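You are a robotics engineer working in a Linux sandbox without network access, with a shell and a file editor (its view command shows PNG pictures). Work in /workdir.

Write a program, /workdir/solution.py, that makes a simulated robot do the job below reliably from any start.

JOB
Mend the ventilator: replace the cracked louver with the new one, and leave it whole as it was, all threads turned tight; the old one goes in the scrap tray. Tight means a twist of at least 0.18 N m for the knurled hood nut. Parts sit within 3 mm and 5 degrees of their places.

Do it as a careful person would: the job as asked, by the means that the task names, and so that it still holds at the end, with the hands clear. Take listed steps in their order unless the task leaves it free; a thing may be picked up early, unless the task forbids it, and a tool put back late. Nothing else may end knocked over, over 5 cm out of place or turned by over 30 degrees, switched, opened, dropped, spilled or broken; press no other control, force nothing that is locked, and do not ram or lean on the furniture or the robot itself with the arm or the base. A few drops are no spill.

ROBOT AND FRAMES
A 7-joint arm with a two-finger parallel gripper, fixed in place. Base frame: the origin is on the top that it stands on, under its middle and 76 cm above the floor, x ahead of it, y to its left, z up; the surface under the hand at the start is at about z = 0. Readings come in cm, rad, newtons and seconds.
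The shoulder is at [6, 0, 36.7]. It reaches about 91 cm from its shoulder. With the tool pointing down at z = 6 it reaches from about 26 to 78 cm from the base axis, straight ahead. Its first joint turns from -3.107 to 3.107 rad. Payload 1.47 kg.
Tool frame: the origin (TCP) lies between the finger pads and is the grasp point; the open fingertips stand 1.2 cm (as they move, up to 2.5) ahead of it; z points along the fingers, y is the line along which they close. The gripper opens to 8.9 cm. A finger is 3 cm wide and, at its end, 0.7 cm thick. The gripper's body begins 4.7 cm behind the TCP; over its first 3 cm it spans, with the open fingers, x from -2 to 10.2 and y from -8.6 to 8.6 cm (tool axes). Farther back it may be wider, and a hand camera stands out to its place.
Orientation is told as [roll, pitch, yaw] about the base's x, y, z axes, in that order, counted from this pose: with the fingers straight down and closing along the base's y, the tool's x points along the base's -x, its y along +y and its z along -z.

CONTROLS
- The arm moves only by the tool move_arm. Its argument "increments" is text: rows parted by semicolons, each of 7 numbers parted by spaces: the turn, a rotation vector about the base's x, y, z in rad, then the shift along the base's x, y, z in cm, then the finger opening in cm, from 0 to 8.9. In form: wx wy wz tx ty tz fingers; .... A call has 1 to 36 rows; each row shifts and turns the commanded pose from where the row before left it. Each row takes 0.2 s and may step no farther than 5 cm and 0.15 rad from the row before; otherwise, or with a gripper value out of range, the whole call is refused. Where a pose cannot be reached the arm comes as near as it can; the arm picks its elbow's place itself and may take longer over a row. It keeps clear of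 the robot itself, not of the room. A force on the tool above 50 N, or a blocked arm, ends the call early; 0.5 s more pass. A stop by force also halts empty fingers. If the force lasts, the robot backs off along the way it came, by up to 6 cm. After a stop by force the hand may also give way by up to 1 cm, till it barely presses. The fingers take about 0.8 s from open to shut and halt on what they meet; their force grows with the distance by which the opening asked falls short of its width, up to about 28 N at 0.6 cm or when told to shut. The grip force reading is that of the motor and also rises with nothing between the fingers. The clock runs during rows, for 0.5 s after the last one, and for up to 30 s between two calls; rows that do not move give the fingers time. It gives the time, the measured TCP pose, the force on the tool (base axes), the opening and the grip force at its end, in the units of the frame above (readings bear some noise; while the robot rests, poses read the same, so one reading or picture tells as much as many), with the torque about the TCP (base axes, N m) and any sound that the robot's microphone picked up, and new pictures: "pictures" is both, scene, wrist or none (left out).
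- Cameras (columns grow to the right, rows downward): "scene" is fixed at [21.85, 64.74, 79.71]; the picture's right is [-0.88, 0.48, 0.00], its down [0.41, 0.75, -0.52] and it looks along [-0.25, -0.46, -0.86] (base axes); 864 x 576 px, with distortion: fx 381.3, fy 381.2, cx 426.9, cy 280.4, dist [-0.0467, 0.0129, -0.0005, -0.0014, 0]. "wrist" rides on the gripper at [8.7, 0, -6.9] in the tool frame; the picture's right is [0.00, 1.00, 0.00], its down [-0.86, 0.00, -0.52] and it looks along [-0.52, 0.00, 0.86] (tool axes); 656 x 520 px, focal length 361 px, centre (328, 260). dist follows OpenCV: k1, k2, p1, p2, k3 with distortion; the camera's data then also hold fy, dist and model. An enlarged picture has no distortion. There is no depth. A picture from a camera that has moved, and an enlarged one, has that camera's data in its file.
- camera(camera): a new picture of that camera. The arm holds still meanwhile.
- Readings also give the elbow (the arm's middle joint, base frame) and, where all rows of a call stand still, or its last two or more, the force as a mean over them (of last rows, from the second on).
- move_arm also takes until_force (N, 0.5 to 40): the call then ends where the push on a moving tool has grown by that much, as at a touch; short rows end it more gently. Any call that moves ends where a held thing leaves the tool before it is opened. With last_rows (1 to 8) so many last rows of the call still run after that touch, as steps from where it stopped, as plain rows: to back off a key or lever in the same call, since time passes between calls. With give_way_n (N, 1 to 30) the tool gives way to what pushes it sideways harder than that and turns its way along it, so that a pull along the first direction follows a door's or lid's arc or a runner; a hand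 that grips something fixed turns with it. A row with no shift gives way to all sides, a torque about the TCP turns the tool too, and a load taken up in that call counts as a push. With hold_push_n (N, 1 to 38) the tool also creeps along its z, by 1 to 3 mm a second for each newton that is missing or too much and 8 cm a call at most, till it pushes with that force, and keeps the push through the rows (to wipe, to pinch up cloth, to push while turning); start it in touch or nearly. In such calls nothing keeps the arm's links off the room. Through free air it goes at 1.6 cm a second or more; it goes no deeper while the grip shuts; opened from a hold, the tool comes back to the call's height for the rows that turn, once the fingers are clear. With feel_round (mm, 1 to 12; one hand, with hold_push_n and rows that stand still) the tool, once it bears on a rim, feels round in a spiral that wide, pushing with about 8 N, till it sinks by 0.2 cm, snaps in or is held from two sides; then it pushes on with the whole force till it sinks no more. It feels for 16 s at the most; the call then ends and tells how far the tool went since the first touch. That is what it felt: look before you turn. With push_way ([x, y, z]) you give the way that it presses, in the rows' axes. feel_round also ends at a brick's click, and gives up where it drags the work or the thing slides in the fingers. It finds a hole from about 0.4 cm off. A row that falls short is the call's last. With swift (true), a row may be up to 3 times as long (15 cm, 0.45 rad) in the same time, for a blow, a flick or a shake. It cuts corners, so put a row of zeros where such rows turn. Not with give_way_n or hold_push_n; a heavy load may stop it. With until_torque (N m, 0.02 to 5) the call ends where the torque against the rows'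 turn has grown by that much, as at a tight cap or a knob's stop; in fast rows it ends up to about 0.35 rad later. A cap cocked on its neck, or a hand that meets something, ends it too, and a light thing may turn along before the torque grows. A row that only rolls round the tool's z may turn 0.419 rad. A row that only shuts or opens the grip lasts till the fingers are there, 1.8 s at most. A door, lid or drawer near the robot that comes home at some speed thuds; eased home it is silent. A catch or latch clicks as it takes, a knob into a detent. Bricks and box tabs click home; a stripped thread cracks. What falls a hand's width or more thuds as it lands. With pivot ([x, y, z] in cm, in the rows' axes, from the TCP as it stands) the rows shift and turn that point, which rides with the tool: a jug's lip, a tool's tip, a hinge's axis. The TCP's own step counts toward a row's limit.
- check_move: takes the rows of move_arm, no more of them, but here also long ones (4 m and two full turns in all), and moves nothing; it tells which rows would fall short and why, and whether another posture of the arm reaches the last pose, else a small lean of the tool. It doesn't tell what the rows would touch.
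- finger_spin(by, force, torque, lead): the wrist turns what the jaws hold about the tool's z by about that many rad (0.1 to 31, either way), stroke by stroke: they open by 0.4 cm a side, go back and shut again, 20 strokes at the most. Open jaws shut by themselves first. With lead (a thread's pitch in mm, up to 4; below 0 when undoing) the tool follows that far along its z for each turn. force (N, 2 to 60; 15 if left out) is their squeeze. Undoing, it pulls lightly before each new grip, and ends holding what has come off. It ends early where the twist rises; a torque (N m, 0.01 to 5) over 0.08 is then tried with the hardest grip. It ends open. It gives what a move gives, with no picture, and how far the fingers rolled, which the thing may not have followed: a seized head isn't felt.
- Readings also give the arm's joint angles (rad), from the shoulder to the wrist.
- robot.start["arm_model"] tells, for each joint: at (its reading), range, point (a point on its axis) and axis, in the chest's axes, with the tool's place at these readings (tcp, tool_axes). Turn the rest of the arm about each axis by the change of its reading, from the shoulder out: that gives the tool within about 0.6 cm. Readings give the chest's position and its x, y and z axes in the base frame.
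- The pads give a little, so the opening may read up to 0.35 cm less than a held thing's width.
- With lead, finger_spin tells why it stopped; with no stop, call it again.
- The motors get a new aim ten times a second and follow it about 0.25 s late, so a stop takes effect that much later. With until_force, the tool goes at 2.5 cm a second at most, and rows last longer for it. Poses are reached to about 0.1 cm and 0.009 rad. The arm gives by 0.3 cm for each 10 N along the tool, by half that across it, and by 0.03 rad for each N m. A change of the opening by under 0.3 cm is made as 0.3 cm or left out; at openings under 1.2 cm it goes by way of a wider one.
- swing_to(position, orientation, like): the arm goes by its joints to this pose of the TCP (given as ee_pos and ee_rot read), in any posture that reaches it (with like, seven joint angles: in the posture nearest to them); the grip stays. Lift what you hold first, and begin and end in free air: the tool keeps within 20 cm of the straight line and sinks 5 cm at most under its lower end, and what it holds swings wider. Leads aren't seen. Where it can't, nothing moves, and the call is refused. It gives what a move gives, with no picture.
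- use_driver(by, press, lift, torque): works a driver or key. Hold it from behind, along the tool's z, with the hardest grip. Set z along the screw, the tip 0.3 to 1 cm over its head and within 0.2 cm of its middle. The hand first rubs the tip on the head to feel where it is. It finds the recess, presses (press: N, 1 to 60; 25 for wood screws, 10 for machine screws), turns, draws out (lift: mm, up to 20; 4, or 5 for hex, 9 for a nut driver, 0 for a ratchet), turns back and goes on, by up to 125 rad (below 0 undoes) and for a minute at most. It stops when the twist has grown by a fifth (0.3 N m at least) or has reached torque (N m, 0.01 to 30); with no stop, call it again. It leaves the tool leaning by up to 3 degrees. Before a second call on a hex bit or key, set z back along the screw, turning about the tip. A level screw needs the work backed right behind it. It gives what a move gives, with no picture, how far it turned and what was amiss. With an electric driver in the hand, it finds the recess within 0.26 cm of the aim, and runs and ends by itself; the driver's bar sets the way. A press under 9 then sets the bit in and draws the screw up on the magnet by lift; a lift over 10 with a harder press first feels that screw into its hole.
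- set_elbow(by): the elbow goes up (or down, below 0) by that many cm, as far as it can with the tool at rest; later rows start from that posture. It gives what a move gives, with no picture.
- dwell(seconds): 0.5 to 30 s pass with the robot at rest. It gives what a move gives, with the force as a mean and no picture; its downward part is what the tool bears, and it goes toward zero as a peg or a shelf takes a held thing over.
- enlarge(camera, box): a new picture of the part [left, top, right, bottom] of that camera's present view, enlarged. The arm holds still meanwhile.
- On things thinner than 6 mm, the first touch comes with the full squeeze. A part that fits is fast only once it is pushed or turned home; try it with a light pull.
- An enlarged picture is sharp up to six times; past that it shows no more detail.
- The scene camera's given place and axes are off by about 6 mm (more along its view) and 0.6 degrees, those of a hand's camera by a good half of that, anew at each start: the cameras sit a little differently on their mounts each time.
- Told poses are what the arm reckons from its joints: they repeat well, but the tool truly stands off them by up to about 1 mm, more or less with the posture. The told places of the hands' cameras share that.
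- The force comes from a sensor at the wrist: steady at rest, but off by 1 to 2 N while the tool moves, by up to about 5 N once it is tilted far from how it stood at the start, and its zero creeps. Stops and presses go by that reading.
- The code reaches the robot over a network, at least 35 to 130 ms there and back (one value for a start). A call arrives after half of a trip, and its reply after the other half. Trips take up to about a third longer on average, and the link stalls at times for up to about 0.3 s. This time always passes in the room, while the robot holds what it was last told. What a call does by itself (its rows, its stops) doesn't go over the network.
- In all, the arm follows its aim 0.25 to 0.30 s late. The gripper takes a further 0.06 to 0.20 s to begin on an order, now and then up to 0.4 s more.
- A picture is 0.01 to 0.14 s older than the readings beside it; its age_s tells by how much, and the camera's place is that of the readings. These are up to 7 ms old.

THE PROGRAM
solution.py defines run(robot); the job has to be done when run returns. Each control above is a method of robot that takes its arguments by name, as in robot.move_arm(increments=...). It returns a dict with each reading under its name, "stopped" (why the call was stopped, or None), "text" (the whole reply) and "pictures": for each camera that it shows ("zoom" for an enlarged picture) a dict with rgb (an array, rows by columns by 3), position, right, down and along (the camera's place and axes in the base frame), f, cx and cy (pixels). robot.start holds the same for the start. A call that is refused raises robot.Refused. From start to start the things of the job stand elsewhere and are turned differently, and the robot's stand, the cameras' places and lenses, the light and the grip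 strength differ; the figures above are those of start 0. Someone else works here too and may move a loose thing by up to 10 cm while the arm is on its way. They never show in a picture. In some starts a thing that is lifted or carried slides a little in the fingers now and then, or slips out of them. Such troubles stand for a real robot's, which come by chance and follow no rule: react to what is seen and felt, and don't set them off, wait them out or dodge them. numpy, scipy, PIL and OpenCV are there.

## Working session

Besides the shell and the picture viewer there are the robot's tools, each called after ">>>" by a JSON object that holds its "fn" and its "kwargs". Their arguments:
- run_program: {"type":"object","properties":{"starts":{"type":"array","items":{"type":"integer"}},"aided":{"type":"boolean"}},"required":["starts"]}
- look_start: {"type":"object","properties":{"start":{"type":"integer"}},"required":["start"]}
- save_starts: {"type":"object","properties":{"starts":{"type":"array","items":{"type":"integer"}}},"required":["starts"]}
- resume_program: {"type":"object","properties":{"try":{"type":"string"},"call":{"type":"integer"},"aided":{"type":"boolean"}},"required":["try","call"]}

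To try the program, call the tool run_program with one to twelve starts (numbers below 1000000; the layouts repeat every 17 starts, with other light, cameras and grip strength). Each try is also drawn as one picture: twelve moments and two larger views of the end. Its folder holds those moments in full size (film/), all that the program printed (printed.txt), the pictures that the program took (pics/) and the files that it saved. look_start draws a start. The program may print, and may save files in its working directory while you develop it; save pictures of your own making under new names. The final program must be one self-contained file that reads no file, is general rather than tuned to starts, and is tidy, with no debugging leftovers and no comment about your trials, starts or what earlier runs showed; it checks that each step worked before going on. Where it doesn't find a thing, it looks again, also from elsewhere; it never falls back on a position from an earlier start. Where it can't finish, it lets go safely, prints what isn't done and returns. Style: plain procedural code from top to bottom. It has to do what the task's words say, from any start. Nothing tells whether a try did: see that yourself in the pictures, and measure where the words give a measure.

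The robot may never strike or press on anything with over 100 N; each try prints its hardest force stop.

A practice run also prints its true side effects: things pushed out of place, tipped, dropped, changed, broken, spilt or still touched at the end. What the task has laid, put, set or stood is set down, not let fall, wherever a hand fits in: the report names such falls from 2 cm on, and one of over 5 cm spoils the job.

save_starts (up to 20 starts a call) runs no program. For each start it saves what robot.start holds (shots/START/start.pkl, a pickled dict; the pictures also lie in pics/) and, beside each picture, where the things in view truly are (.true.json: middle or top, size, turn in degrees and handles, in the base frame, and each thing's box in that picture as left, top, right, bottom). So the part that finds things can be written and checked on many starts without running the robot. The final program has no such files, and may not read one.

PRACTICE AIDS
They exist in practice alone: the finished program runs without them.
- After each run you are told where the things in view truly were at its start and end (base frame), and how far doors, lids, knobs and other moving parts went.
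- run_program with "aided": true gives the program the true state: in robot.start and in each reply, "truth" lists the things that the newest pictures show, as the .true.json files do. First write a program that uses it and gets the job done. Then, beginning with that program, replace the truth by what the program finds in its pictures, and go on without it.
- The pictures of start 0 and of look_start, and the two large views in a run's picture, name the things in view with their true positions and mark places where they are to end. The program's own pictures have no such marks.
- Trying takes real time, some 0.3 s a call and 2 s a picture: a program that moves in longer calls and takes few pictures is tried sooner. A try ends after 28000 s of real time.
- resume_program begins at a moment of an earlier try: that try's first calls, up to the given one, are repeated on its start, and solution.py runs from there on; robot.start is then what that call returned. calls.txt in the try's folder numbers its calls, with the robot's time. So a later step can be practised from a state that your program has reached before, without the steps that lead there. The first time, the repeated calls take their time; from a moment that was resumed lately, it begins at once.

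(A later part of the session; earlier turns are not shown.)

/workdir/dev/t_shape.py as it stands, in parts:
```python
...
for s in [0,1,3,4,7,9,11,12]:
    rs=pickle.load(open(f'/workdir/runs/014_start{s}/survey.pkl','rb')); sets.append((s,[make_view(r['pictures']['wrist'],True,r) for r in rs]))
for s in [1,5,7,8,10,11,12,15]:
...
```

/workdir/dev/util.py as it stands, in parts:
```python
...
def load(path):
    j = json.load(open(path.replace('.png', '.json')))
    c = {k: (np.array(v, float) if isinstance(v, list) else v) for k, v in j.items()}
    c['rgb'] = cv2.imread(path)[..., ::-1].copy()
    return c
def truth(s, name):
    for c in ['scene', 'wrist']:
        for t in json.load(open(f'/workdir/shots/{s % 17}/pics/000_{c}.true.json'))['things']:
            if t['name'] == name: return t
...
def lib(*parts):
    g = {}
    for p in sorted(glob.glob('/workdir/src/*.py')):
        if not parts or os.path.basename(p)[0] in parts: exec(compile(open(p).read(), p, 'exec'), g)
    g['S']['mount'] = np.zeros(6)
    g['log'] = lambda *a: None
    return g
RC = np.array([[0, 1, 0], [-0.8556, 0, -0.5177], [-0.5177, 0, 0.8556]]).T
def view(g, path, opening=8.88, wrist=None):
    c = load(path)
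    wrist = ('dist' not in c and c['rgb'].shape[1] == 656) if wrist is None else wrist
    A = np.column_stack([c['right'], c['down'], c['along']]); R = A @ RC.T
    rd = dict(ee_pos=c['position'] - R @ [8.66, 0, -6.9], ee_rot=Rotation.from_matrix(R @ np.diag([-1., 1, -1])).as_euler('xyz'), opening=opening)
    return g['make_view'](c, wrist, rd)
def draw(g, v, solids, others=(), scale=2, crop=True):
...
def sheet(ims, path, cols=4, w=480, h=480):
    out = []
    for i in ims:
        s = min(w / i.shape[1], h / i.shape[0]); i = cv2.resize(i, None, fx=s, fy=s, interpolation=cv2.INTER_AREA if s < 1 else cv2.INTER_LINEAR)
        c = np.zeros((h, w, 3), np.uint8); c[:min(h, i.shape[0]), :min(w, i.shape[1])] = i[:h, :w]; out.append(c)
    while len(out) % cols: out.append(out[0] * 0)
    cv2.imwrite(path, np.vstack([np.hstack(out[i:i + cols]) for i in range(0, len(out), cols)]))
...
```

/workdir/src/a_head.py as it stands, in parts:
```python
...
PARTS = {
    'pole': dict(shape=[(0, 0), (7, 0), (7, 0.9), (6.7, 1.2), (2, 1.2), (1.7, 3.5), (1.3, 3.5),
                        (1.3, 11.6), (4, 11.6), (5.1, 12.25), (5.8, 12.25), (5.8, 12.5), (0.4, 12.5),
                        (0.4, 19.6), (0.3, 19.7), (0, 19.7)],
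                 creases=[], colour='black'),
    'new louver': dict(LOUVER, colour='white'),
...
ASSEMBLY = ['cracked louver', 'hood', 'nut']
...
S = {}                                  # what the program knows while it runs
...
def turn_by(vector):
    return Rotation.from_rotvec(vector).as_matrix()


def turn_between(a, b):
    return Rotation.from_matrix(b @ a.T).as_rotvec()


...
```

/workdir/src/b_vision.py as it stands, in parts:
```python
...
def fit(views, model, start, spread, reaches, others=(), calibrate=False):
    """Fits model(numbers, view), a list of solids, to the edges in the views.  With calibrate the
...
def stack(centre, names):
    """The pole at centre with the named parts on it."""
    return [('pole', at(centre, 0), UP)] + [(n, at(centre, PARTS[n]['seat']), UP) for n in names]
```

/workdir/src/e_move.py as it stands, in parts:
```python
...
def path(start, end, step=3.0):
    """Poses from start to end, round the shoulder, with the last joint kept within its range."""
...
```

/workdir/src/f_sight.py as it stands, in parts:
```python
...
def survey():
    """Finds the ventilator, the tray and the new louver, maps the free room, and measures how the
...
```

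```bash
cd /workdir; cat dev/x_survey.py; cat dev/t_shape2.py; ls runs/; ls runs/014_start3 runs/015_start3; cat runs/015_start3/log.txt | head -80
```

```text
def run(robot):
    import pickle
    S.update(robot=robot, mount=np.zeros(6), opening=8.9, held=None)
    note(robot.start); np.set_printoptions(suppress=True)
    views = [make_view(robot.start['pictures'][k], k == 'wrist', robot.start) for k in ('scene', 'wrist')]
    c = candidates(views, 'ventilator')[0][1]
    raise_elbow()
    print('elbow', S['reading']['elbow'], S['reading']['joint angles'])
    sg = np.sign(S['reading']['joint angles'][6])
    rs = []
    for k, t in enumerate(sg * np.array([2.3, 0.77, -0.77, -2.3])):
        a = twisted(c, t); p = at(c, 46) + a[:, 1] * 6 * (-1) ** k
        move(p, twisted(p, t)); look(); rs.append(S['reading'])
        print(S['reading']['elbow'], S['reading']['joint angles'][6], S['reading']['stopped'])
    for t in (-sg * 1.57, sg * 1.57):
        move(at(c, 30), twisted(c, t)); look(); rs.append(S['reading'])
    pickle.dump(rs, open('survey.pkl', 'wb'))
    if S['reading']['clock'] < 30 and c[0] > 50:
        print(robot.check_move(increments='0 0 0 40 0 0 8;0 0 0 -40 0 0 8'))
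        print(robot.check_move(increments='0 0 0 1 0 0 8'))
import sys,pickle; sys.path.insert(0,'/workdir/dev')
from util import *
np.set_printoptions(suppress=True,precision=3)
g=lib(); S=g['S']; globals().update({k:v for k,v in g.items() if not k.startswith('__')})
def setnut(rl,zl,rr,zr,rt,zt):
    PARTS['nut'].update(shape=[(0,0),(1,0),(1,zl),(rl,zl),(rr,zl+0.3),(rr,zr),(rt,zt),(0,zt)],creases=[(rt,zt)])
def calib(run,s):
    vs=[view(g,f) for f in sorted(glob.glob(f'/workdir/runs/{run}/pics/*_wrist.png'))[1:7]]
    S['mount']=np.zeros(6); c=at(truth(s,'cover pole')['centre'],0)
    x,q=fit(vs,lambda n,v:stack(n,ASSEMBLY),[*c[:2],0,0,0,0,0,0],[2,2,.3,.3,.3,.006,.006,.006],[10,6,3,2,2],calibrate=True)
    print(run,x,round(q,2),[round(fit([v],lambda n,v:stack(n,ASSEMBLY),x[:2],[1,1],[3,2,2])[1],2) for v in vs]); return at(x,0)
def report():
    for run,s,ks in [('011_start16',16,[-1]),('015_start3',3,[89,199,202,229,247,249,276])]:
        c=calib(run,s); fs=sorted(glob.glob(f'/workdir/runs/{run}/pics/*_wrist.png'))
        for k in ks:
            v=view(g,fs[-1] if k<0 else f'/workdir/runs/{run}/pics/{k:03d}_wrist.png',3.35); T=v['tool']
            st=('nut',v['tcp']+T@[0,0,2.8],-T[:,2]); o=[]
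            for sp in ([0,0,.5],[.5,0,.5],[.5,0,.5,0,.2]):
                q,so=refit([v],st,sp,[],T); o.append('%.2f %s %.2f'%(q,(T.T@(so[1]-v['tcp']))[[0,2]],(T.T@so[2])[0]))
            print('  held',k,' | '.join(o))
        S.update(pole=c,on=ASSEMBLY,loose={})
        for f in (fs[7:12] if s==16 else [fs[7],fs[8],fs[9]]+[f'/workdir/runs/{run}/pics/{k:03d}_wrist.png' for k in (210,257)]):
            v=view(g,f,5); x,q0=fit([v],lambda n,v:stack(n,ASSEMBLY[:2]),c[:2],[1,1],[4,2,2],[('nut',at(c,18.8),UP)]); o=[]
            for sp in ([0,0,.5],[.5,.5,.5]):
                q,so=best_of([refit([v],('nut',at(x,z),UP),sp,stack(x,ASSEMBLY[:2])) for z in (18.5,19.1)]); o.append('%.2f %s'%(q,v['tool'].T@(so[1]-at(x,0))))
            print('  rod',f[-13:-10],x,'%.2f'%q0,' | '.join(o))
if __name__=='__main__':
    for p in eval(sys.argv[1]):
        print(p); setnut(*p); report()
002_start6
003_start16
004_start16
005_start16
006_start0
006_start3
007_start3
008_start1
008_start10
008_start11
008_start12
008_start15
008_start5
008_start7
008_start8
009_start7
010_start16
011_start16
012_start16
013_start16
014_start0
014_start1
014_start11
014_start12
014_start3
014_start4
014_start7
014_start9
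015_start3
runs/014_start3:
calls.txt
film
film.png
pics
printed.txt
solution.py
survey.pkl

runs/015_start3:
calls.txt
film
film.png
log.txt
pics
printed.txt
solution.py
30 mount [45.19 25.19 -0.50 0.11 -0.97 -0.00 -0.00 -0.00] 0.79
30 pole [45.07 25.35] 0.67
30 tray [62.11 34.91 0.00] 0.80 0.97
30 new louver 0.80 [new louver [25.99 17.43 0.00] [0.00 0.00 1.00]]
40 pole [45.08 25.22] 0.83
40 on rod nut 0.85 18.42
76 pole [45.07 25.26] 0.66
76 on rod nut 0.62 18.69
110 pole [45.12 25.25] 0.64
110 on rod nut 0.55 18.96
146 held nut 0.49 [-0.17 -0.00 2.99] turned 0.49 [-0.20 -0.00 3.01] [0.01 -0.00 -1.00]
157 set down nut -0.25
161 part nut 0.81 [42.44 44.36 0.00] [0.00 0.00 1.00]
166 pole [45.21 25.24] 0.79
176 held hood 0.78 [0.07 0.00 4.26] turned 0.80 [0.06 -0.00 4.25] [0.01 0.00 -1.00]
185 set down hood 0.11
189 part hood 0.67 [28.05 35.96 0.00] [0.00 0.00 1.00]
194 pole [45.16 25.21] 0.82
206 held cracked louver 0.74 [0.13 0.00 2.84] turned 0.76 [0.13 -0.00 2.84] [-0.00 -0.00 -1.00]
210 tray [61.88 35.07 0.00] 0.79 0.98
214 tray [61.81 35.18 0.00] 0.79 0.99
220 set down cracked louver 0.18
224 part cracked louver 0.66 [61.75 35.25 0.40] [0.00 0.00 1.00]
231 part new louver 0.72 [25.97 17.67 0.00] [0.00 0.00 1.00]
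239 held new louver 0.65 [0.78 0.00 2.73] turned 0.65 [0.58 0.00 2.92] [-0.40 -0.00 -0.92]
253 set down new louver 0.23
257 part new louver 0.73 [62.10 15.96 0.00] [0.00 0.00 1.00]
260 part new louver 0.60 [61.99 15.99 0.00] [0.00 0.00 1.00]
268 held new louver 0.81 [0.13 0.00 2.79] turned 0.81 [0.12 0.00 2.80] [0.00 0.00 -1.00]
272 held new louver 0.85 [0.02 0.00 3.42] turned 0.81 [0.01 0.00 3.43] [0.01 0.00 -1.00]
272 pole [45.17 25.25] 0.79
280 put on new louver 0.16
285 on rod new louver 0.86 12.77
290 part hood 0.74 [28.06 35.92 0.00] [0.00 0.00 1.00]
297 held hood 0.76 [0.10 0.00 4.25] turned 0.75 [0.11 0.00 4.25] [-0.01 0.00 -1.00]
302 held hood 0.72 [0.10 0.00 4.26] turned 0.69 [0.11 0.00 4.26] [-0.00 0.00 -1.00]
302 pole [45.17 25.16] 0.77
309 put on hood 0.08
313 on rod hood 0.87 15.35
317 part nut 0.73 [42.45 44.38 0.00] [0.00 0.00 1.00]
325 held nut 0.63 [-0.25 0.00 3.09] turned 0.60 [-0.36 0.00 3.16] [0.04 0.00 -1.00]
331 held nut 0.59 [-0.26 0.00 2.96] turned 0.49 [-0.11 0.00 2.83] [-0.01 -0.00 -1.00]
331 pole [45.12 25.19] 0.62
336 put on nut -0.08
342 pole [45.10 25.22] 0.57
342 on rod nut 0.43 19.13
342 TROUBLE the nut is not on the rod [44.88 25.29 22.07] 5.00 None
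358 pole [45.20 25.10] 0.74
358 on rod nut 0.92 18.81
358 on rod nut 0.71 19.03
358 on rod nut 0.92 19.22
361 pole [45.13 25.15] 0.64
361 on rod nut 0.76 19.16
375 held nut 0.49 [-0.26 -0.00 2.91] turned 0.62 [-0.53 -0.00 2.51] [0.50 -0.00 -0.87]
386 set down nut 0.53
390 part nut 0.98 [41.68 44.61 0.00] [0.00 0.00 1.00]
395 part nut 0.73 [41.67 44.73 0.00] [0.00 0.00 1.00]
402 held nut 0.64 [-0.36 0.00 3.10] turned 0.62 [-0.52 0.00 3.21] [0.04 0.00 -1.00]
409 held nut 0.60 [-0.34 0.00 2.95] turned 0.58 [-0.38 0.00 2.98] [0.01 -0.00 -1.00]
409 pole [45.11 25.17] 0.65
414 put on nut -0.12
420 pole [45.07 25.17] 0.51
420 on rod nut 0.43 19.14
420 TROUBLE the nut is not on the rod [44.78 25.21 22.00] 4.96 None
436 pole [45.19 25.04] 0.77
436 on rod nut 0.85 18.83
436 on rod nut 0.61 18.98
436 on rod nut 0.94 19.22
439 pole [45.11 25.13] 0.66
439 on rod nut 0.78 19.20
453 held nut 0.43 [-0.21 0.00 3.02] turned 0.47 [0.24 -0.00 2.68] [-0.12 -0.00 -0.99]
455 held nut 0.58 [-0.35 -0.00 3.08] turned 0.59 [-0.38 -0.00 3.09] [0.01 -0.00 -1.00]
455 pole [45.12 25.16] 0.67
460 put on nut 0.17
467 TROUBLE the nut has not caught its thread [44.74 25.20 22.80] 3.36 None
469 held nut 0.57 [-0.32 -0.00 3.16] turned 0.66 [-0.38 -0.00 3.18] [0.02 0.00 -1.00]
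480 held nut 0.55 [-0.51 -0.00 3.23] turned 0.58 [-0.53 -0.00 3.23] [0.03 0.00 -1.00]
480 pole [45.10 25.13] 0.72
485 put on nut 0.02
491 TROUBLE the nut has not caught its thread [44.59 25.14 22.74] 3.33 None
```

```bash
cd /workdir; cat > dev/t_cal.py <<'EOF'
import sys,pickle; sys.path.insert(0,'/workdir/dev')
from util import *
np.set_printoptions(suppress=True,precision=3,linewidth=200)
g=lib(); S=g['S']; globals().update({k:v for k,v in g.items() if not k.startswith('__')})
PARTS['nut'].update(shape=[(0,0),(1,0),(1,.55),(1.6,.55),(1.66,.85),(1.66,1.9),(1.49,2.3),(0,2.3)],creases=[(1.49,2.3)])
def proj(view, points, mount=None):
    mount = S['mount'] if mount is None else mount
    position, axes = view['position'] + view['axes'] @ mount[:3], view['axes'] @ turn_by(mount[3:6])
    d=(points-position)@axes; xy=d[...,:2]/np.maximum(d[...,2:],1e-3); xy=np.clip(xy,-3,3)
    q=(xy**2).sum(-1,keepdims=True)
    return xy*(1+mount[7]*q)*view['f']*(1+mount[6])+view['centre']-0.5+mount[8:10]
def eye2(view,mount=None):
    mount = S['mount'] if mount is None else mount
    return view['position'] + view['axes'] @ mount[:3], view['axes'] @ turn_by(mount[3:6])
src=open('/workdir/src/b_vision.py').read().replace('-6:','-10:')
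exec(src,g); g['project']=proj; g['eye']=eye2; fit=g['fit']
for s in map(int,sys.argv[1:]):
    rs=pickle.load(open(f'/workdir/runs/014_start{s}/survey.pkl','rb'))
    vs=[g['make_view'](r['pictures']['wrist'],True,r) for r in rs]
    c=np.array(truth(s,'cover pole')['centre'])
    print('start',s,c,[ (r['pictures']['wrist'].get('age_s'),r['pictures']['wrist']['f']) for r in rs][:2])
    for name,ex in (('base',[1e-9]*4),('f',[.02,1e-9,1e-9,1e-9]),('f,k',[.02,.05,1e-9,1e-9]),('f,k,c',[.02,.05,4,4])):
        S['mount']=np.zeros(10)
        x,q=fit(vs,lambda n,v:stack(n,ASSEMBLY),[*c[:2]]+[0]*10,[2,2,.3,.3,.5,.006,.006,.006]+ex,[10,6,3,2,2,2],calibrate=True)
        per=[fit([v],lambda n,v:stack(n,ASSEMBLY),x[:2],[1,1],[3,2,2]) for v in vs]
        print('%6s'%name,x[:2]-c[:2],x[2:],round(q,2),'\n        ',' '.join('%s %.2f'%((p[0]-x[:2]).round(2),p[1]) for p in per))
EOF
python3 dev/t_cal.py 3 0 1 4
```

```text
start 3 [45.  25.2  9.9] [(0.018, 361.0), (0.037, 361.0)]
  base [ 0.184 -0.013] [-0.475  0.15  -0.94  -0.001 -0.001 -0.002 -0.    -0.     0.    -0.   ] 0.85 
         [-0.   -0.02] 0.88 [ 0.02 -0.  ] 0.90 [ 0.02 -0.05] 0.94 [ 0.03 -0.01] 0.92 [-0.02  0.04] 0.93 [-0.07  0.1 ] 0.78
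     f [ 0.187 -0.015] [-0.472  0.06  -0.665 -0.004 -0.001 -0.002 -0.009 -0.     0.    -0.   ] 0.85 
         [ 0.   -0.02] 0.89 [ 0.03 -0.  ] 0.92 [ 0.02 -0.05] 0.93 [ 0.03 -0.02] 0.92 [-0.02  0.04] 0.93 [-0.07  0.1 ] 0.70
   f,k [ 0.186 -0.013] [-0.468  0.059 -0.75  -0.004 -0.001 -0.002 -0.005 -0.007  0.    -0.   ] 0.84 
         [ 0.   -0.02] 0.88 [ 0.03 -0.01] 0.90 [ 0.02 -0.05] 0.94 [ 0.03 -0.01] 0.92 [-0.02  0.03] 0.93 [-0.07  0.1 ] 0.70
 f,k,c [ 0.185 -0.015] [-0.454  0.05  -0.732 -0.     0.    -0.001 -0.005 -0.003  0.903 -1.337] 0.85 
         [ 0.   -0.02] 0.88 [ 0.02 -0.  ] 0.90 [ 0.02 -0.05] 0.94 [ 0.03 -0.02] 0.92 [-0.02  0.03] 0.93 [-0.07  0.11] 0.70
start 0 [54.7 26.6  9.9] [(0.024, 361.0), (0.048, 361.0)]
  base [ 0.015 -0.084] [-0.151  0.179 -0.021 -0.004 -0.004  0.     0.    -0.     0.    -0.   ] 0.94 
         [-0.   -0.02] 0.93 [ 0.03 -0.  ] 0.94 [ 0.01 -0.01] 0.97 [ 0.01 -0.01] 0.99 [-0.01  0.01] 0.92 [-0.02  0.02] 0.90
     f [ 0.015 -0.086] [-0.153  0.236 -0.162 -0.002 -0.004  0.     0.005 -0.     0.    -0.   ] 0.94 
         [-0.   -0.01] 0.93 [ 0.02 -0.  ] 0.94 [ 0.01 -0.02] 0.97 [ 0.01 -0.01] 0.99 [-0.01  0.01] 0.92 [-0.01  0.01] 0.90
   f,k [ 0.016 -0.088] [-0.149  0.218 -0.158 -0.002 -0.004  0.     0.007 -0.006  0.    -0.   ] 0.94 
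         [ 0.   -0.01] 0.93 [0.02 0.  ] 0.94 [ 0.   -0.01] 0.97 [ 0.01 -0.01] 0.99 [-0.01  0.01] 0.93 [-0.01  0.02] 0.89
 f,k,c [ 0.016 -0.089] [-0.143  0.213 -0.149  0.001 -0.002  0.001  0.007 -0.002  0.661 -1.201] 0.94 
         [ 0.   -0.01] 0.93 [ 0.02 -0.  ] 0.94 [ 0.01 -0.01] 0.97 [ 0.01 -0.01] 0.99 [-0.01  0.01] 0.93 [-0.02  0.02] 0.89
start 1 [ 33.8 -35.3   9.9] [(0.046, 361.0), (0.051, 361.0)]
  base [-0.133 -0.035] [ 0.282  0.006  0.104  0.003 -0.004 -0.007 -0.    -0.     0.    -0.   ] 0.9 
         [-0.03  0.  ] 0.91 [ 0.01 -0.02] 0.93 [-0.01 -0.02] 0.95 [-0. -0.] 0.90 [0.   0.01] 0.87 [0.01 0.01] 0.88
     f [-0.135 -0.036] [ 0.285 -0.001  0.127  0.003 -0.004 -0.007 -0.001 -0.     0.    -0.   ] 0.9 
         [-0.03 -0.  ] 0.92 [ 0.01 -0.02] 0.93 [-0.01 -0.01] 0.95 [-0. -0.] 0.90 [0.   0.01] 0.87 [0.01 0.02] 0.88
   f,k [-0.134 -0.035] [ 0.283 -0.003  0.118  0.003 -0.004 -0.006 -0.001 -0.002  0.     0.   ] 0.91 
         [-0.03 -0.  ] 0.91 [ 0.01 -0.02] 0.93 [-0.01 -0.02] 0.95 [-0. -0.] 0.90 [-0.    0.01] 0.87 [0.01 0.01] 0.88
 f,k,c [-0.134 -0.035] [ 0.292 -0.006  0.129  0.002 -0.002 -0.006 -0.001 -0.003  0.78   0.302] 0.9 
         [-0.03 -0.  ] 0.91 [ 0.01 -0.02] 0.93 [-0.01 -0.02] 0.95 [-0. -0.] 0.90 [0.   0.01] 0.87 [0.01 0.02] 0.88
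start 4 [56.   9.5  9.9] [(0.054, 361.0), (0.038, 361.0)]
  base [0.111 0.079] [-0.324 -0.041  0.002  0.001 -0.002  0.001  0.    -0.    -0.    -0.   ] 0.91 
         [-0.    0.01] 0.92 [0.01 0.04] 0.90 [ 0.01 -0.01] 0.91 [0.01 0.01] 0.94 [-0.03 -0.  ] 0.91 [-0.   -0.03] 0.88
     f [0.112 0.079] [-0.325 -0.043  0.011  0.001 -0.002  0.001 -0.    -0.    -0.    -0.   ] 0.91 
         [-0.    0.01] 0.92 [0.01 0.03] 0.90 [ 0.01 -0.01] 0.91 [0.01 0.01] 0.94 [-0.02 -0.  ] 0.90 [-0.   -0.03] 0.88
   f,k [0.112 0.077] [-0.33  -0.041 -0.023  0.001 -0.002  0.001  0.002 -0.007 -0.    -0.   ] 0.91 
         [0.   0.01] 0.93 [0.01 0.04] 0.91 [ 0.01 -0.01] 0.90 [0.01 0.01] 0.94 [-0.02 -0.  ] 0.91 [-0.   -0.03] 0.88
 f,k,c [0.112 0.077] [-0.333 -0.043 -0.03   0.001 -0.003  0.001  0.003 -0.007 -0.457 -0.31 ] 0.91 
         [0.   0.01] 0.93 [0.01 0.03] 0.91 [ 0.01 -0.01] 0.91 [0.01 0.01] 0.94 [-0.02 -0.  ] 0.91 [-0.   -0.02] 0.87
```

```bash
cd /workdir; cat > dev/t_cal2.py <<'EOF'
import sys,pickle; sys.path.insert(0,'/workdir/dev')
from util import *
np.set_printoptions(suppress=True,precision=3,linewidth=200)
g=lib(); S=g['S']; globals().update({k:v for k,v in g.items() if not k.startswith('__')})
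PARTS['nut'].update(shape=[(0,0),(1,0),(1,.55),(1.6,.55),(1.66,.85),(1.66,1.9),(1.49,2.3),(0,2.3)],creases=[(1.49,2.3)])
s=int(sys.argv[1])
rs=pickle.load(open(f'/workdir/runs/014_start{s}/survey.pkl','rb'))
vs=[g['make_view'](r['pictures']['wrist'],True,r) for r in rs]
c=np.array(truth(s,'cover pole')['centre'])
x,q=fit(vs,lambda n,v:stack(n,ASSEMBLY),[*c[:2]]+[0]*6,[2,2,.3,.3,.5,.006,.006,.006],[10,6,3,2,2,2],calibrate=True)
print(x,q)
for r,v in zip(rs,vs):
    print(r['ee_pos'],r['ee_rot'],r['joint angles'],r['elbow'])
    print('  cam in tool',v['tool'].T@(v['position']-v['tcp']), turn_between(RC,v['tool'].T@v['axes']))
sheet([draw(g,v,stack(x,ASSEMBLY),scale=4) for v in vs],'/tmp/m.png',3,600,600)
EOF
python3 dev/t_cal2.py 3
```

```text
[45.184 25.187 -0.475  0.15  -0.94  -0.001 -0.001 -0.002] 0.8457090258598328
[46.55, 31.29, 45.95] [-0.002, -0.002, -0.186] [0.627, 0.129, 0.035, 1.504, -0.007, 1.508, -2.293] [13.19, 5.4, 65.1]
  cam in tool [ 8.57   0.07  -6.887] [0.001 0.001 0.001]
[39.14, 26.79, 45.95] [-0.001, 0.0, -1.693] [0.599, -0.173, 0.073, 1.847, 0.012, 1.466, -0.78] [5.89, 0.4, 66.49]
  cam in tool [ 8.734  0.069 -6.86 ] [-0.001  0.     0.001]
[43.89, 19.6, 45.97] [-0.003, 0.0, 2.852] [0.375, -0.173, 0.089, 1.847, 0.017, 1.466, 0.752] [5.91, 0.5, 66.5]
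  cam in tool [ 8.74  -0.069 -6.9  ] [-0.001  0.001  0.   ]
[50.87, 24.58, 45.99] [0.005, 0.0, 1.346] [0.372, 0.131, 0.141, 1.503, -0.016, 1.513, 2.309] [14.11, 3.99, 65.09]
  cam in tool [ 8.57  -0.079 -6.87 ] [0.    0.002 0.001]
[45.0, 25.5, 29.97] [0.004, 0.003, 2.147] [0.387, 0.019, 0.195, 2.1, -0.007, 1.026, 1.58] [10.9, 3.12, 65.9]
  cam in tool [ 8.676 -0.097 -6.864] [0.    0.001 0.   ]
[44.99, 25.54, 29.95] [0.002, 0.0, -0.991] [0.347, 0.016, 0.234, 2.105, -0.005, 1.018, -1.567] [10.8, 3.0, 65.91]
  cam in tool [ 8.652  0.109 -6.87 ] [ 0.    -0.     0.001]
```

View /tmp/m.png

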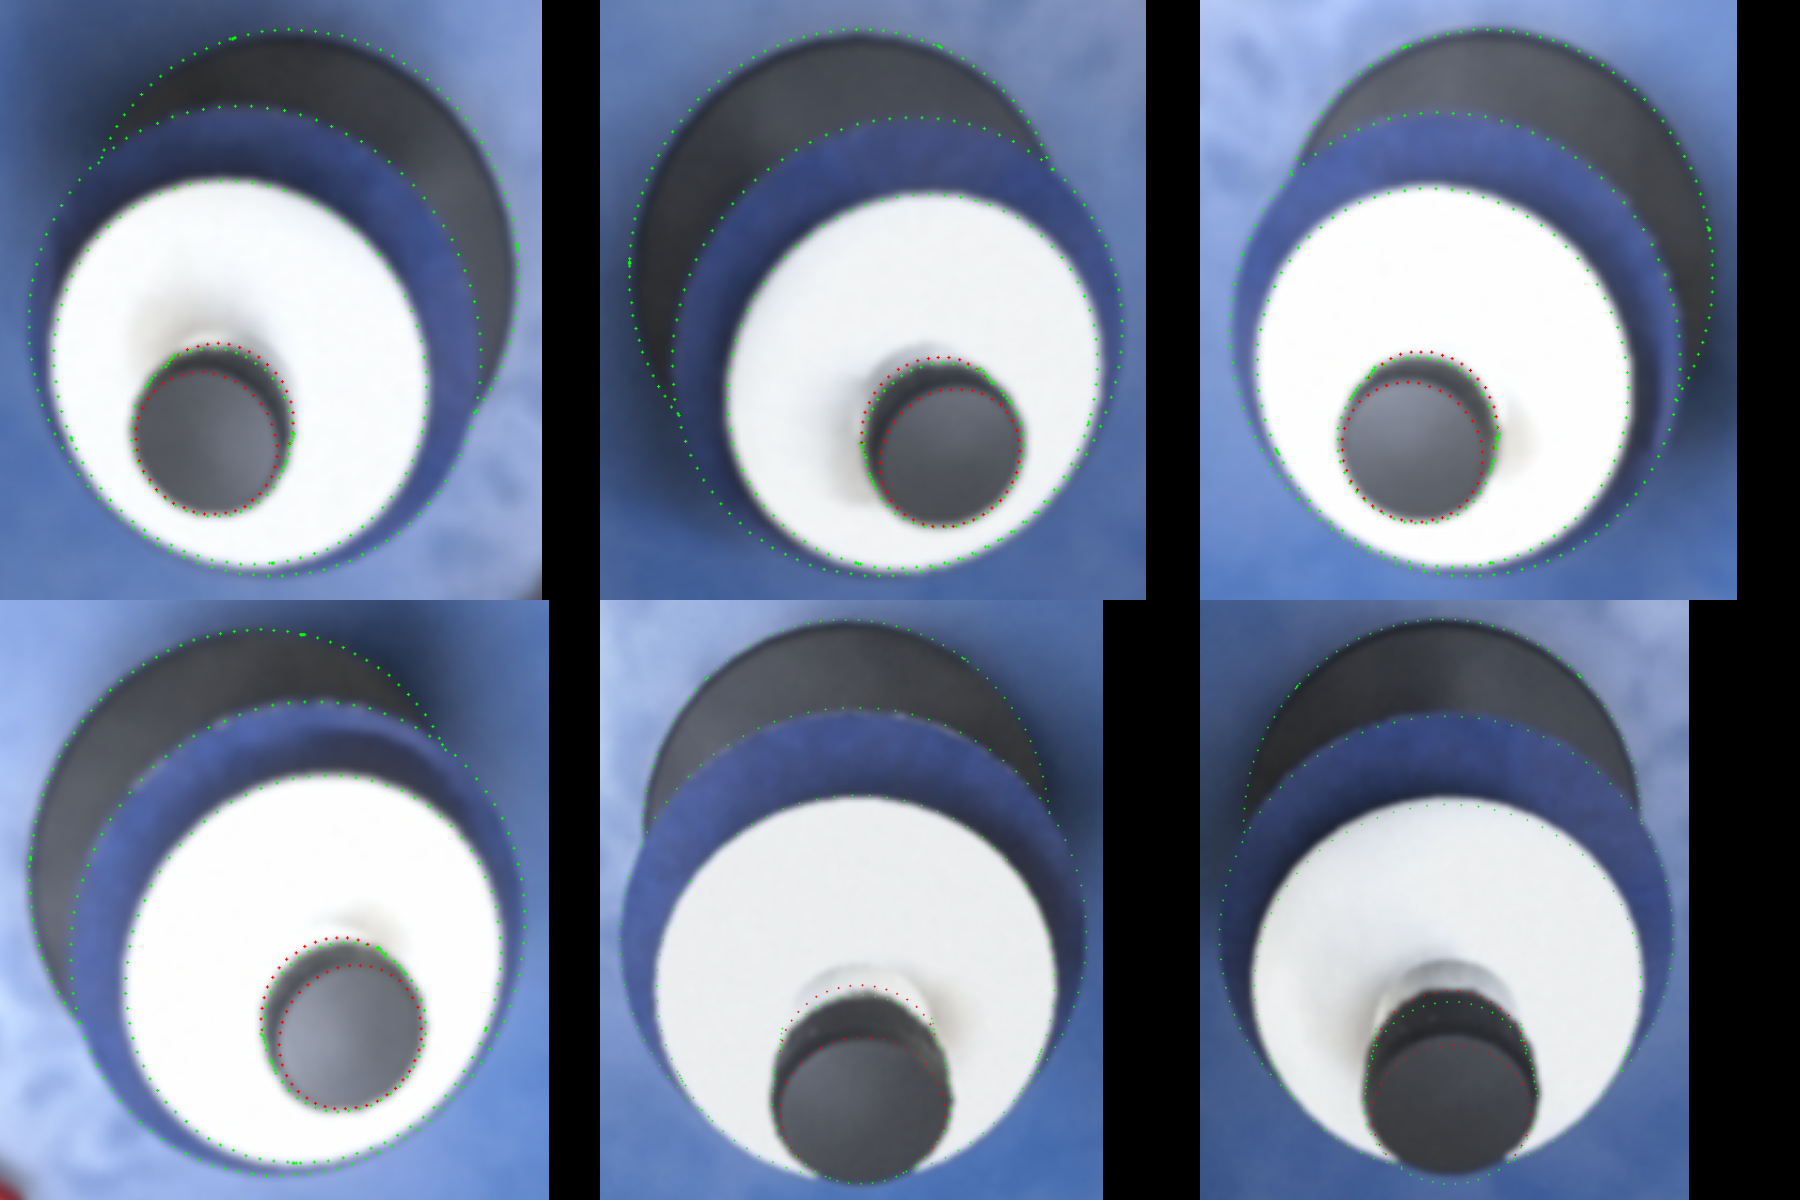

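```bash
cd /workdir; cat > dev/t_cal.py <<'EOF'
import sys,pickle; sys.path.insert(0,'/workdir/dev')
from util import *
np.set_printoptions(suppress=True,precision=3,linewidth=200)
g=lib(); S=g['S']; globals().update({k:v for k,v in g.items() if not k.startswith('__')})
PARTS['nut'].update(shape=[(0,0),(1,0),(1,.55),(1.6,.55),(1.66,.85),(1.66,1.9),(1.49,2.3),(0,2.3)],creases=[(1.49,2.3)])
def eye2(view,mount=None):
    mount = S['mount'] if mount is None else mount
    W=turn_by([*mount[6:8],0])
    return view['tcp']+W@(view['position']-view['tcp'] + view['axes'] @ mount[:3]), W@view['axes'] @ turn_by(mount[3:6])
src=open('/workdir/src/b_vision.py').read().replace('-6:','-8:')
exec(src,g); g['eye']=eye2; fit=g['fit']
for s in map(int,sys.argv[1:]):
    rs=pickle.load(open(f'/workdir/runs/014_start{s}/survey.pkl','rb'))
    vs=[g['make_view'](r['pictures']['wrist'],True,r) for r in rs]
    c=np.array(truth(s,'cover pole')['centre'])
    print('start',s,c,'d',*[(v['position']-v['tcp']-v['tool']@[8.655,0,-6.87]).round(2) for v in vs])
    print('   rot',*[turn_between(v['tool']@RC,v['axes']).round(3) for v in vs])
    for name,ex in (('base',[1e-9]*2),('tilt',[.005,.005]),('own',[.005,.005])):
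        if name=='own':
            for v in vs: v['position']=v['tcp']+v['tool']@[8.655,0,-6.87]; v['axes']=v['tool']@RC
        S['mount']=np.zeros(8)
        x,q=fit(vs,lambda n,v:stack(n,ASSEMBLY),[*c[:2]]+[0]*8,[2,2,.3,.3,.5,.006,.006,.006]+ex,[10,6,3,2,2,2],calibrate=True)
        per=[fit([v],lambda n,v:stack(n,ASSEMBLY),x[:2],[1,1],[3,2,2]) for v in vs]
        print('%6s'%name,x[:2]-c[:2],x[2:],round(q,2),'\n        ',' '.join('%s %.2f'%((p[0]-x[:2]).round(2),p[1]) for p in per))
EOF
python3 dev/t_cal.py 3 0 1 4 7 9 11 12
```

```text
start 3 [45.  25.2  9.9] d [0.1  0.05 0.02] [ 0.08  0.07 -0.01] [0.1  0.04 0.03] [0.1  0.06 0.  ] [ 0.09  0.04 -0.01] [0.09 0.06 0.  ]
   rot [-0.001  0.001 -0.001] [-0.    -0.001 -0.001] [-0.001 -0.001 -0.   ] [-0.002  0.    -0.001] [-0.001 -0.001 -0.   ] [-0.    -0.    -0.001]
  base [ 0.184 -0.013] [-0.475  0.15  -0.94  -0.001 -0.001 -0.002  0.     0.   ] 0.85 
         [-0.   -0.02] 0.88 [ 0.02 -0.  ] 0.90 [ 0.02 -0.05] 0.94 [ 0.03 -0.01] 0.92 [-0.02  0.04] 0.93 [-0.07  0.1 ] 0.78
  tilt [0.094 0.139] [-0.464  0.273 -0.862  0.003 -0.001 -0.002  0.005  0.003] 0.92 
         [-0.01 -0.  ] 0.91 [0.01 0.02] 0.93 [ 0.01 -0.04] 0.95 [0.02 0.  ] 0.92 [-0.01  0.01] 0.92 [-0.   -0.01] 0.91
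   own [-0.007  0.103] [-0.46   0.28  -0.857  0.004 -0.002 -0.002  0.005  0.003] 0.92 
         [0.   0.01] 0.91 [0. 0.] 0.93 [ 0.02 -0.03] 0.95 [ 0.01 -0.01] 0.92 [-0.01  0.01] 0.93 [-0.01 -0.  ] 0.91
start 0 [54.7 26.6  9.9] d [ 0.02 -0.09  0.02] [ 0.06 -0.05 -0.04] [ 0.01 -0.11 -0.  ] [ 0.03 -0.07  0.  ] [ 0.02 -0.08  0.02] [-0.02 -0.08  0.02]
   rot [-0.001  0.     0.001] [ 0.    -0.002  0.   ] [ 0.001 -0.001  0.   ] [-0.001 -0.002  0.001] [-0.001 -0.002  0.001] [-0.001 -0.002  0.002]
  base [ 0.015 -0.084] [-0.151  0.179 -0.021 -0.004 -0.004  0.     0.     0.   ] 0.94 
         [-0.   -0.02] 0.93 [ 0.03 -0.  ] 0.94 [ 0.01 -0.01] 0.97 [ 0.01 -0.01] 0.99 [-0.01  0.01] 0.92 [-0.02  0.02] 0.90
  tilt [-0.009 -0.031] [-0.151  0.204 -0.016 -0.003 -0.004 -0.     0.002  0.001] 0.94 
         [-0.01 -0.01] 0.93 [0.03 0.01] 0.95 [0. 0.] 0.97 [0. 0.] 0.99 [-0.01  0.  ] 0.92 [-0.   -0.01] 0.91
   own [-0.044  0.083] [-0.165  0.205 -0.051 -0.003 -0.003 -0.002  0.003 -0.   ] 0.94 
         [0.03 0.01] 0.93 [-0.02  0.  ] 0.94 [ 0.04 -0.  ] 0.96 [-0.02 -0.01] 0.99 [-0.01  0.01] 0.90 [-0.   -0.01] 0.91
start 1 [ 33.8 -35.3   9.9] d [-0.09  0.01  0.02] [-0.04  0.    0.02] [-0.06  0.01 -0.01] [-0.07  0.01  0.  ] [-0.05  0.02  0.03] [-0.08 -0.03  0.01]
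   rot [-0.001  0.003 -0.001] [-0.002  0.002 -0.001] [-0.002  0.002 -0.   ] [-0.     0.002  0.   ] [-0.     0.001  0.   ] [-0.001  0.002 -0.   ]
  base [-0.133 -0.035] [ 0.282  0.006  0.104  0.003 -0.004 -0.007  0.    -0.   ] 0.9 
         [-0.03  0.  ] 0.91 [ 0.01 -0.02] 0.93 [-0.01 -0.02] 0.95 [-0. -0.] 0.90 [0.   0.01] 0.87 [0.01 0.01] 0.88
  tilt [-0.121 -0.007] [ 0.283  0.006  0.103  0.003 -0.004 -0.007  0.001 -0.001] 0.91 
         [-0.03  0.01] 0.91 [ 0.01 -0.01] 0.93 [-0.01 -0.01] 0.95 [0. 0.] 0.90 [-0. -0.] 0.88 [0.01 0.01] 0.87
   own [-0.064 -0.001] [ 0.293 -0.017  0.095  0.004 -0.005 -0.005  0.     0.002] 0.9 
         [-0.  0.] 0.91 [-0.02 -0.01] 0.93 [0.02 0.01] 0.95 [-0.  0.] 0.90 [-0.01 -0.  ] 0.86 [0.01 0.  ] 0.88
start 4 [56.   9.5  9.9] d [ 0.08 -0.04  0.  ] [ 0.09 -0.02  0.01] [ 0.1  -0.03  0.03] [ 0.06 -0.03  0.  ] [ 0.05 -0.03  0.04] [ 0.06 -0.04  0.02]
   rot [ 0.002 -0.    -0.001] [0.003 0.    0.001] [ 0.002 -0.002  0.   ] [0.003 0.    0.   ] [ 0.002 -0.001  0.   ] [ 0.003 -0.001  0.001]
  base [0.111 0.079] [-0.324 -0.041  0.002  0.001 -0.002  0.001 -0.     0.   ] 0.91 
         [-0.    0.01] 0.92 [0.01 0.04] 0.90 [ 0.01 -0.01] 0.91 [0.01 0.01] 0.94 [-0.03 -0.  ] 0.91 [-0.   -0.03] 0.88
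  tilt [0.103 0.047] [-0.328 -0.039 -0.001  0.001 -0.002  0.001 -0.001  0.   ] 0.91 
         [-0.01 -0.  ] 0.93 [0.01 0.02] 0.90 [ 0.02 -0.02] 0.91 [ 0.01 -0.  ] 0.95 [-0.02  0.01] 0.91 [ 0.   -0.02] 0.88
   own [0.037 0.053] [-0.32  -0.007 -0.034  0.002 -0.003  0.002  0.001 -0.001] 0.91 
         [-0.02  0.02] 0.93 [0.01 0.01] 0.91 [-0.02 -0.01] 0.91 [ 0.04 -0.03] 0.95 [-0.01  0.  ] 0.92 [ 0.   -0.01] 0.88
start 7 [54.5 -7.8  9.9] d [ 0.03  0.07 -0.  ] [0.03 0.06 0.01] [0.05 0.04 0.03] [0.01 0.05 0.02] [0.04 0.05 0.03] [0.05 0.04 0.02]
   rot [ 0.    -0.    -0.001] [ 0.    -0.002  0.   ] [-0.001 -0.002 -0.   ] [ 0.  0. -0.] [-0.001 -0.001  0.001] [ 0.    -0.001 -0.001]
  base [-0.074  0.038] [ 0.14   0.245  0.6   -0.001 -0.002 -0.001  0.    -0.   ] 0.92 
         [-0.  0.] 0.94 [0.   0.02] 0.93 [ 0.01 -0.02] 0.92 [-0.02  0.01] 0.91 [0.   0.01] 0.94 [-0.   -0.01] 0.90
  tilt [-0.037  0.043] [ 0.146  0.243  0.613 -0.001 -0.002 -0.001  0.    -0.002] 0.92 
         [0.01 0.  ] 0.93 [0.01 0.02] 0.92 [ 0.03 -0.02] 0.92 [-0.01  0.01] 0.92 [-0.01  0.01] 0.95 [-0.02 -0.02] 0.92
   own [-0.095  0.011] [ 0.152  0.274  0.591  0.    -0.002 -0.     0.001 -0.002] 0.92 
         [0.02 0.01] 0.93 [0.01 0.01] 0.93 [ 0.01 -0.01] 0.92 [ 0.03 -0.02] 0.91 [-0.02  0.01] 0.95 [-0.02 -0.01] 0.91
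start 9 [45.7 23.2  9.9] d [-0.02 -0.1   0.  ] [-0.   -0.09  0.01] [ 0.01 -0.1   0.03] [ 0.02 -0.13  0.01] [ 0.02 -0.11 -0.04] [-0.04 -0.11 -0.  ]
   rot [ 0.     0.    -0.001] [ 0.    -0.001 -0.001] [-0.001  0.    -0.001] [-0.002  0.    -0.   ] [-0.    -0.001  0.   ] [ 0.  0. -0.]
  base [ 0.084 -0.201] [ 0.272  0.079 -0.556  0.002  0.004 -0.004  0.     0.   ] 0.94 
         [-0.01  0.02] 0.95 [ 0.   -0.01] 0.93 [-0. -0.] 0.95 [ 0.01 -0.01] 0.99 [-0.    0.01] 0.93 [ 0. -0.] 0.91
  tilt [ 0.083 -0.188] [ 0.272  0.08  -0.557  0.002  0.004 -0.004  0.     0.   ] 0.94 
         [-0.01  0.03] 0.95 [ 0. -0.] 0.94 [-0. -0.] 0.95 [ 0.01 -0.01] 0.99 [-0.  0.] 0.92 [ 0.   -0.01] 0.90
   own [ 0.087 -0.067] [ 0.189  0.073 -0.536  0.003  0.007 -0.005  0.     0.   ] 0.94 
         [-0. -0.] 0.95 [-0.    0.01] 0.93 [0.01 0.01] 0.95 [-0.  0.] 0.99 [-0.  0.] 0.93 [ 0.01 -0.01] 0.90
start 11 [53.2 16.3  9.9] d [-0.07  0.02  0.03] [-0.03  0.07  0.04] [-0.08  0.05  0.02] [-0.05  0.02  0.01] [-0.06  0.09 -0.01] [-0.05  0.05  0.02]
   rot [-0.001  0.    -0.002] [-0.001 -0.002 -0.001] [-0.    -0.001 -0.002] [ 0.001  0.001 -0.002] [-0.    -0.    -0.002] [-0.001 -0.001 -0.001]
  base [-0.002  0.085] [ 0.227 -0.175  0.208  0.008  0.004 -0.001  0.     0.   ] 0.93 
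         [-0.   -0.02] 0.97 [0.02 0.  ] 0.95 [ 0.   -0.01] 0.93 [-0.01 -0.01] 0.97 [0. 0.] 0.89 [-0.01  0.02] 0.88
  tilt [-0.004  0.108] [ 0.222 -0.174  0.209  0.008  0.004 -0.001  0.001  0.   ] 0.93 
         [-0.01 -0.02] 0.96 [0.02 0.01] 0.95 [ 0. -0.] 0.93 [-0.01 -0.  ] 0.97 [ 0. -0.] 0.89 [-0.01  0.01] 0.87
   own [0.037 0.032] [ 0.211 -0.19   0.209  0.009  0.004 -0.001 -0.    -0.   ] 0.94 
         [ 0.02 -0.01] 0.97 [-0.  0.] 0.94 [0.01 0.01] 0.93 [-0.01  0.01] 0.97 [ 0.   -0.01] 0.89 [-0.02  0.01] 0.88
start 12 [49.3 21.9  9.9] d [-0.05 -0.06  0.  ] [ 0.   -0.09  0.02] [-0.02 -0.12  0.  ] [-0.04 -0.09 -0.04] [-0.03 -0.13 -0.03] [-0.02 -0.08 -0.04]
   rot [-0.001  0.001 -0.001] [ 0.001 -0.001  0.001] [-0.001 -0.001  0.   ] [-0.001 -0.001 -0.   ] [-0.001 -0.     0.002] [-0.001 -0.001  0.001]
  base [ 0.009 -0.077] [-0.151  0.014  0.282  0.009 -0.004 -0.002  0.     0.   ] 0.91 
         [-0.02  0.01] 0.90 [0.03 0.01] 0.90 [ 0.01 -0.01] 0.94 [ 0.03 -0.01] 0.93 [-0.02  0.01] 0.92 [-0.01 -0.01] 0.89
  tilt [-0.025 -0.065] [-0.144  0.014  0.281  0.009 -0.004 -0.002  0.001  0.001] 0.92 
         [-0.03  0.01] 0.90 [0.02 0.01] 0.90 [-0. -0.] 0.94 [ 0.02 -0.01] 0.93 [-0.01  0.01] 0.92 [ 0.01 -0.01] 0.89
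   own [0.011 0.066] [-0.08   0.011  0.304  0.01  -0.005 -0.002  0.001  0.   ] 0.91 
         [0.01 0.04] 0.90 [-0.03 -0.01] 0.89 [ 0.01 -0.01] 0.94 [-0.   -0.03] 0.94 [0.   0.01] 0.91 [ 0. -0.] 0.92
```

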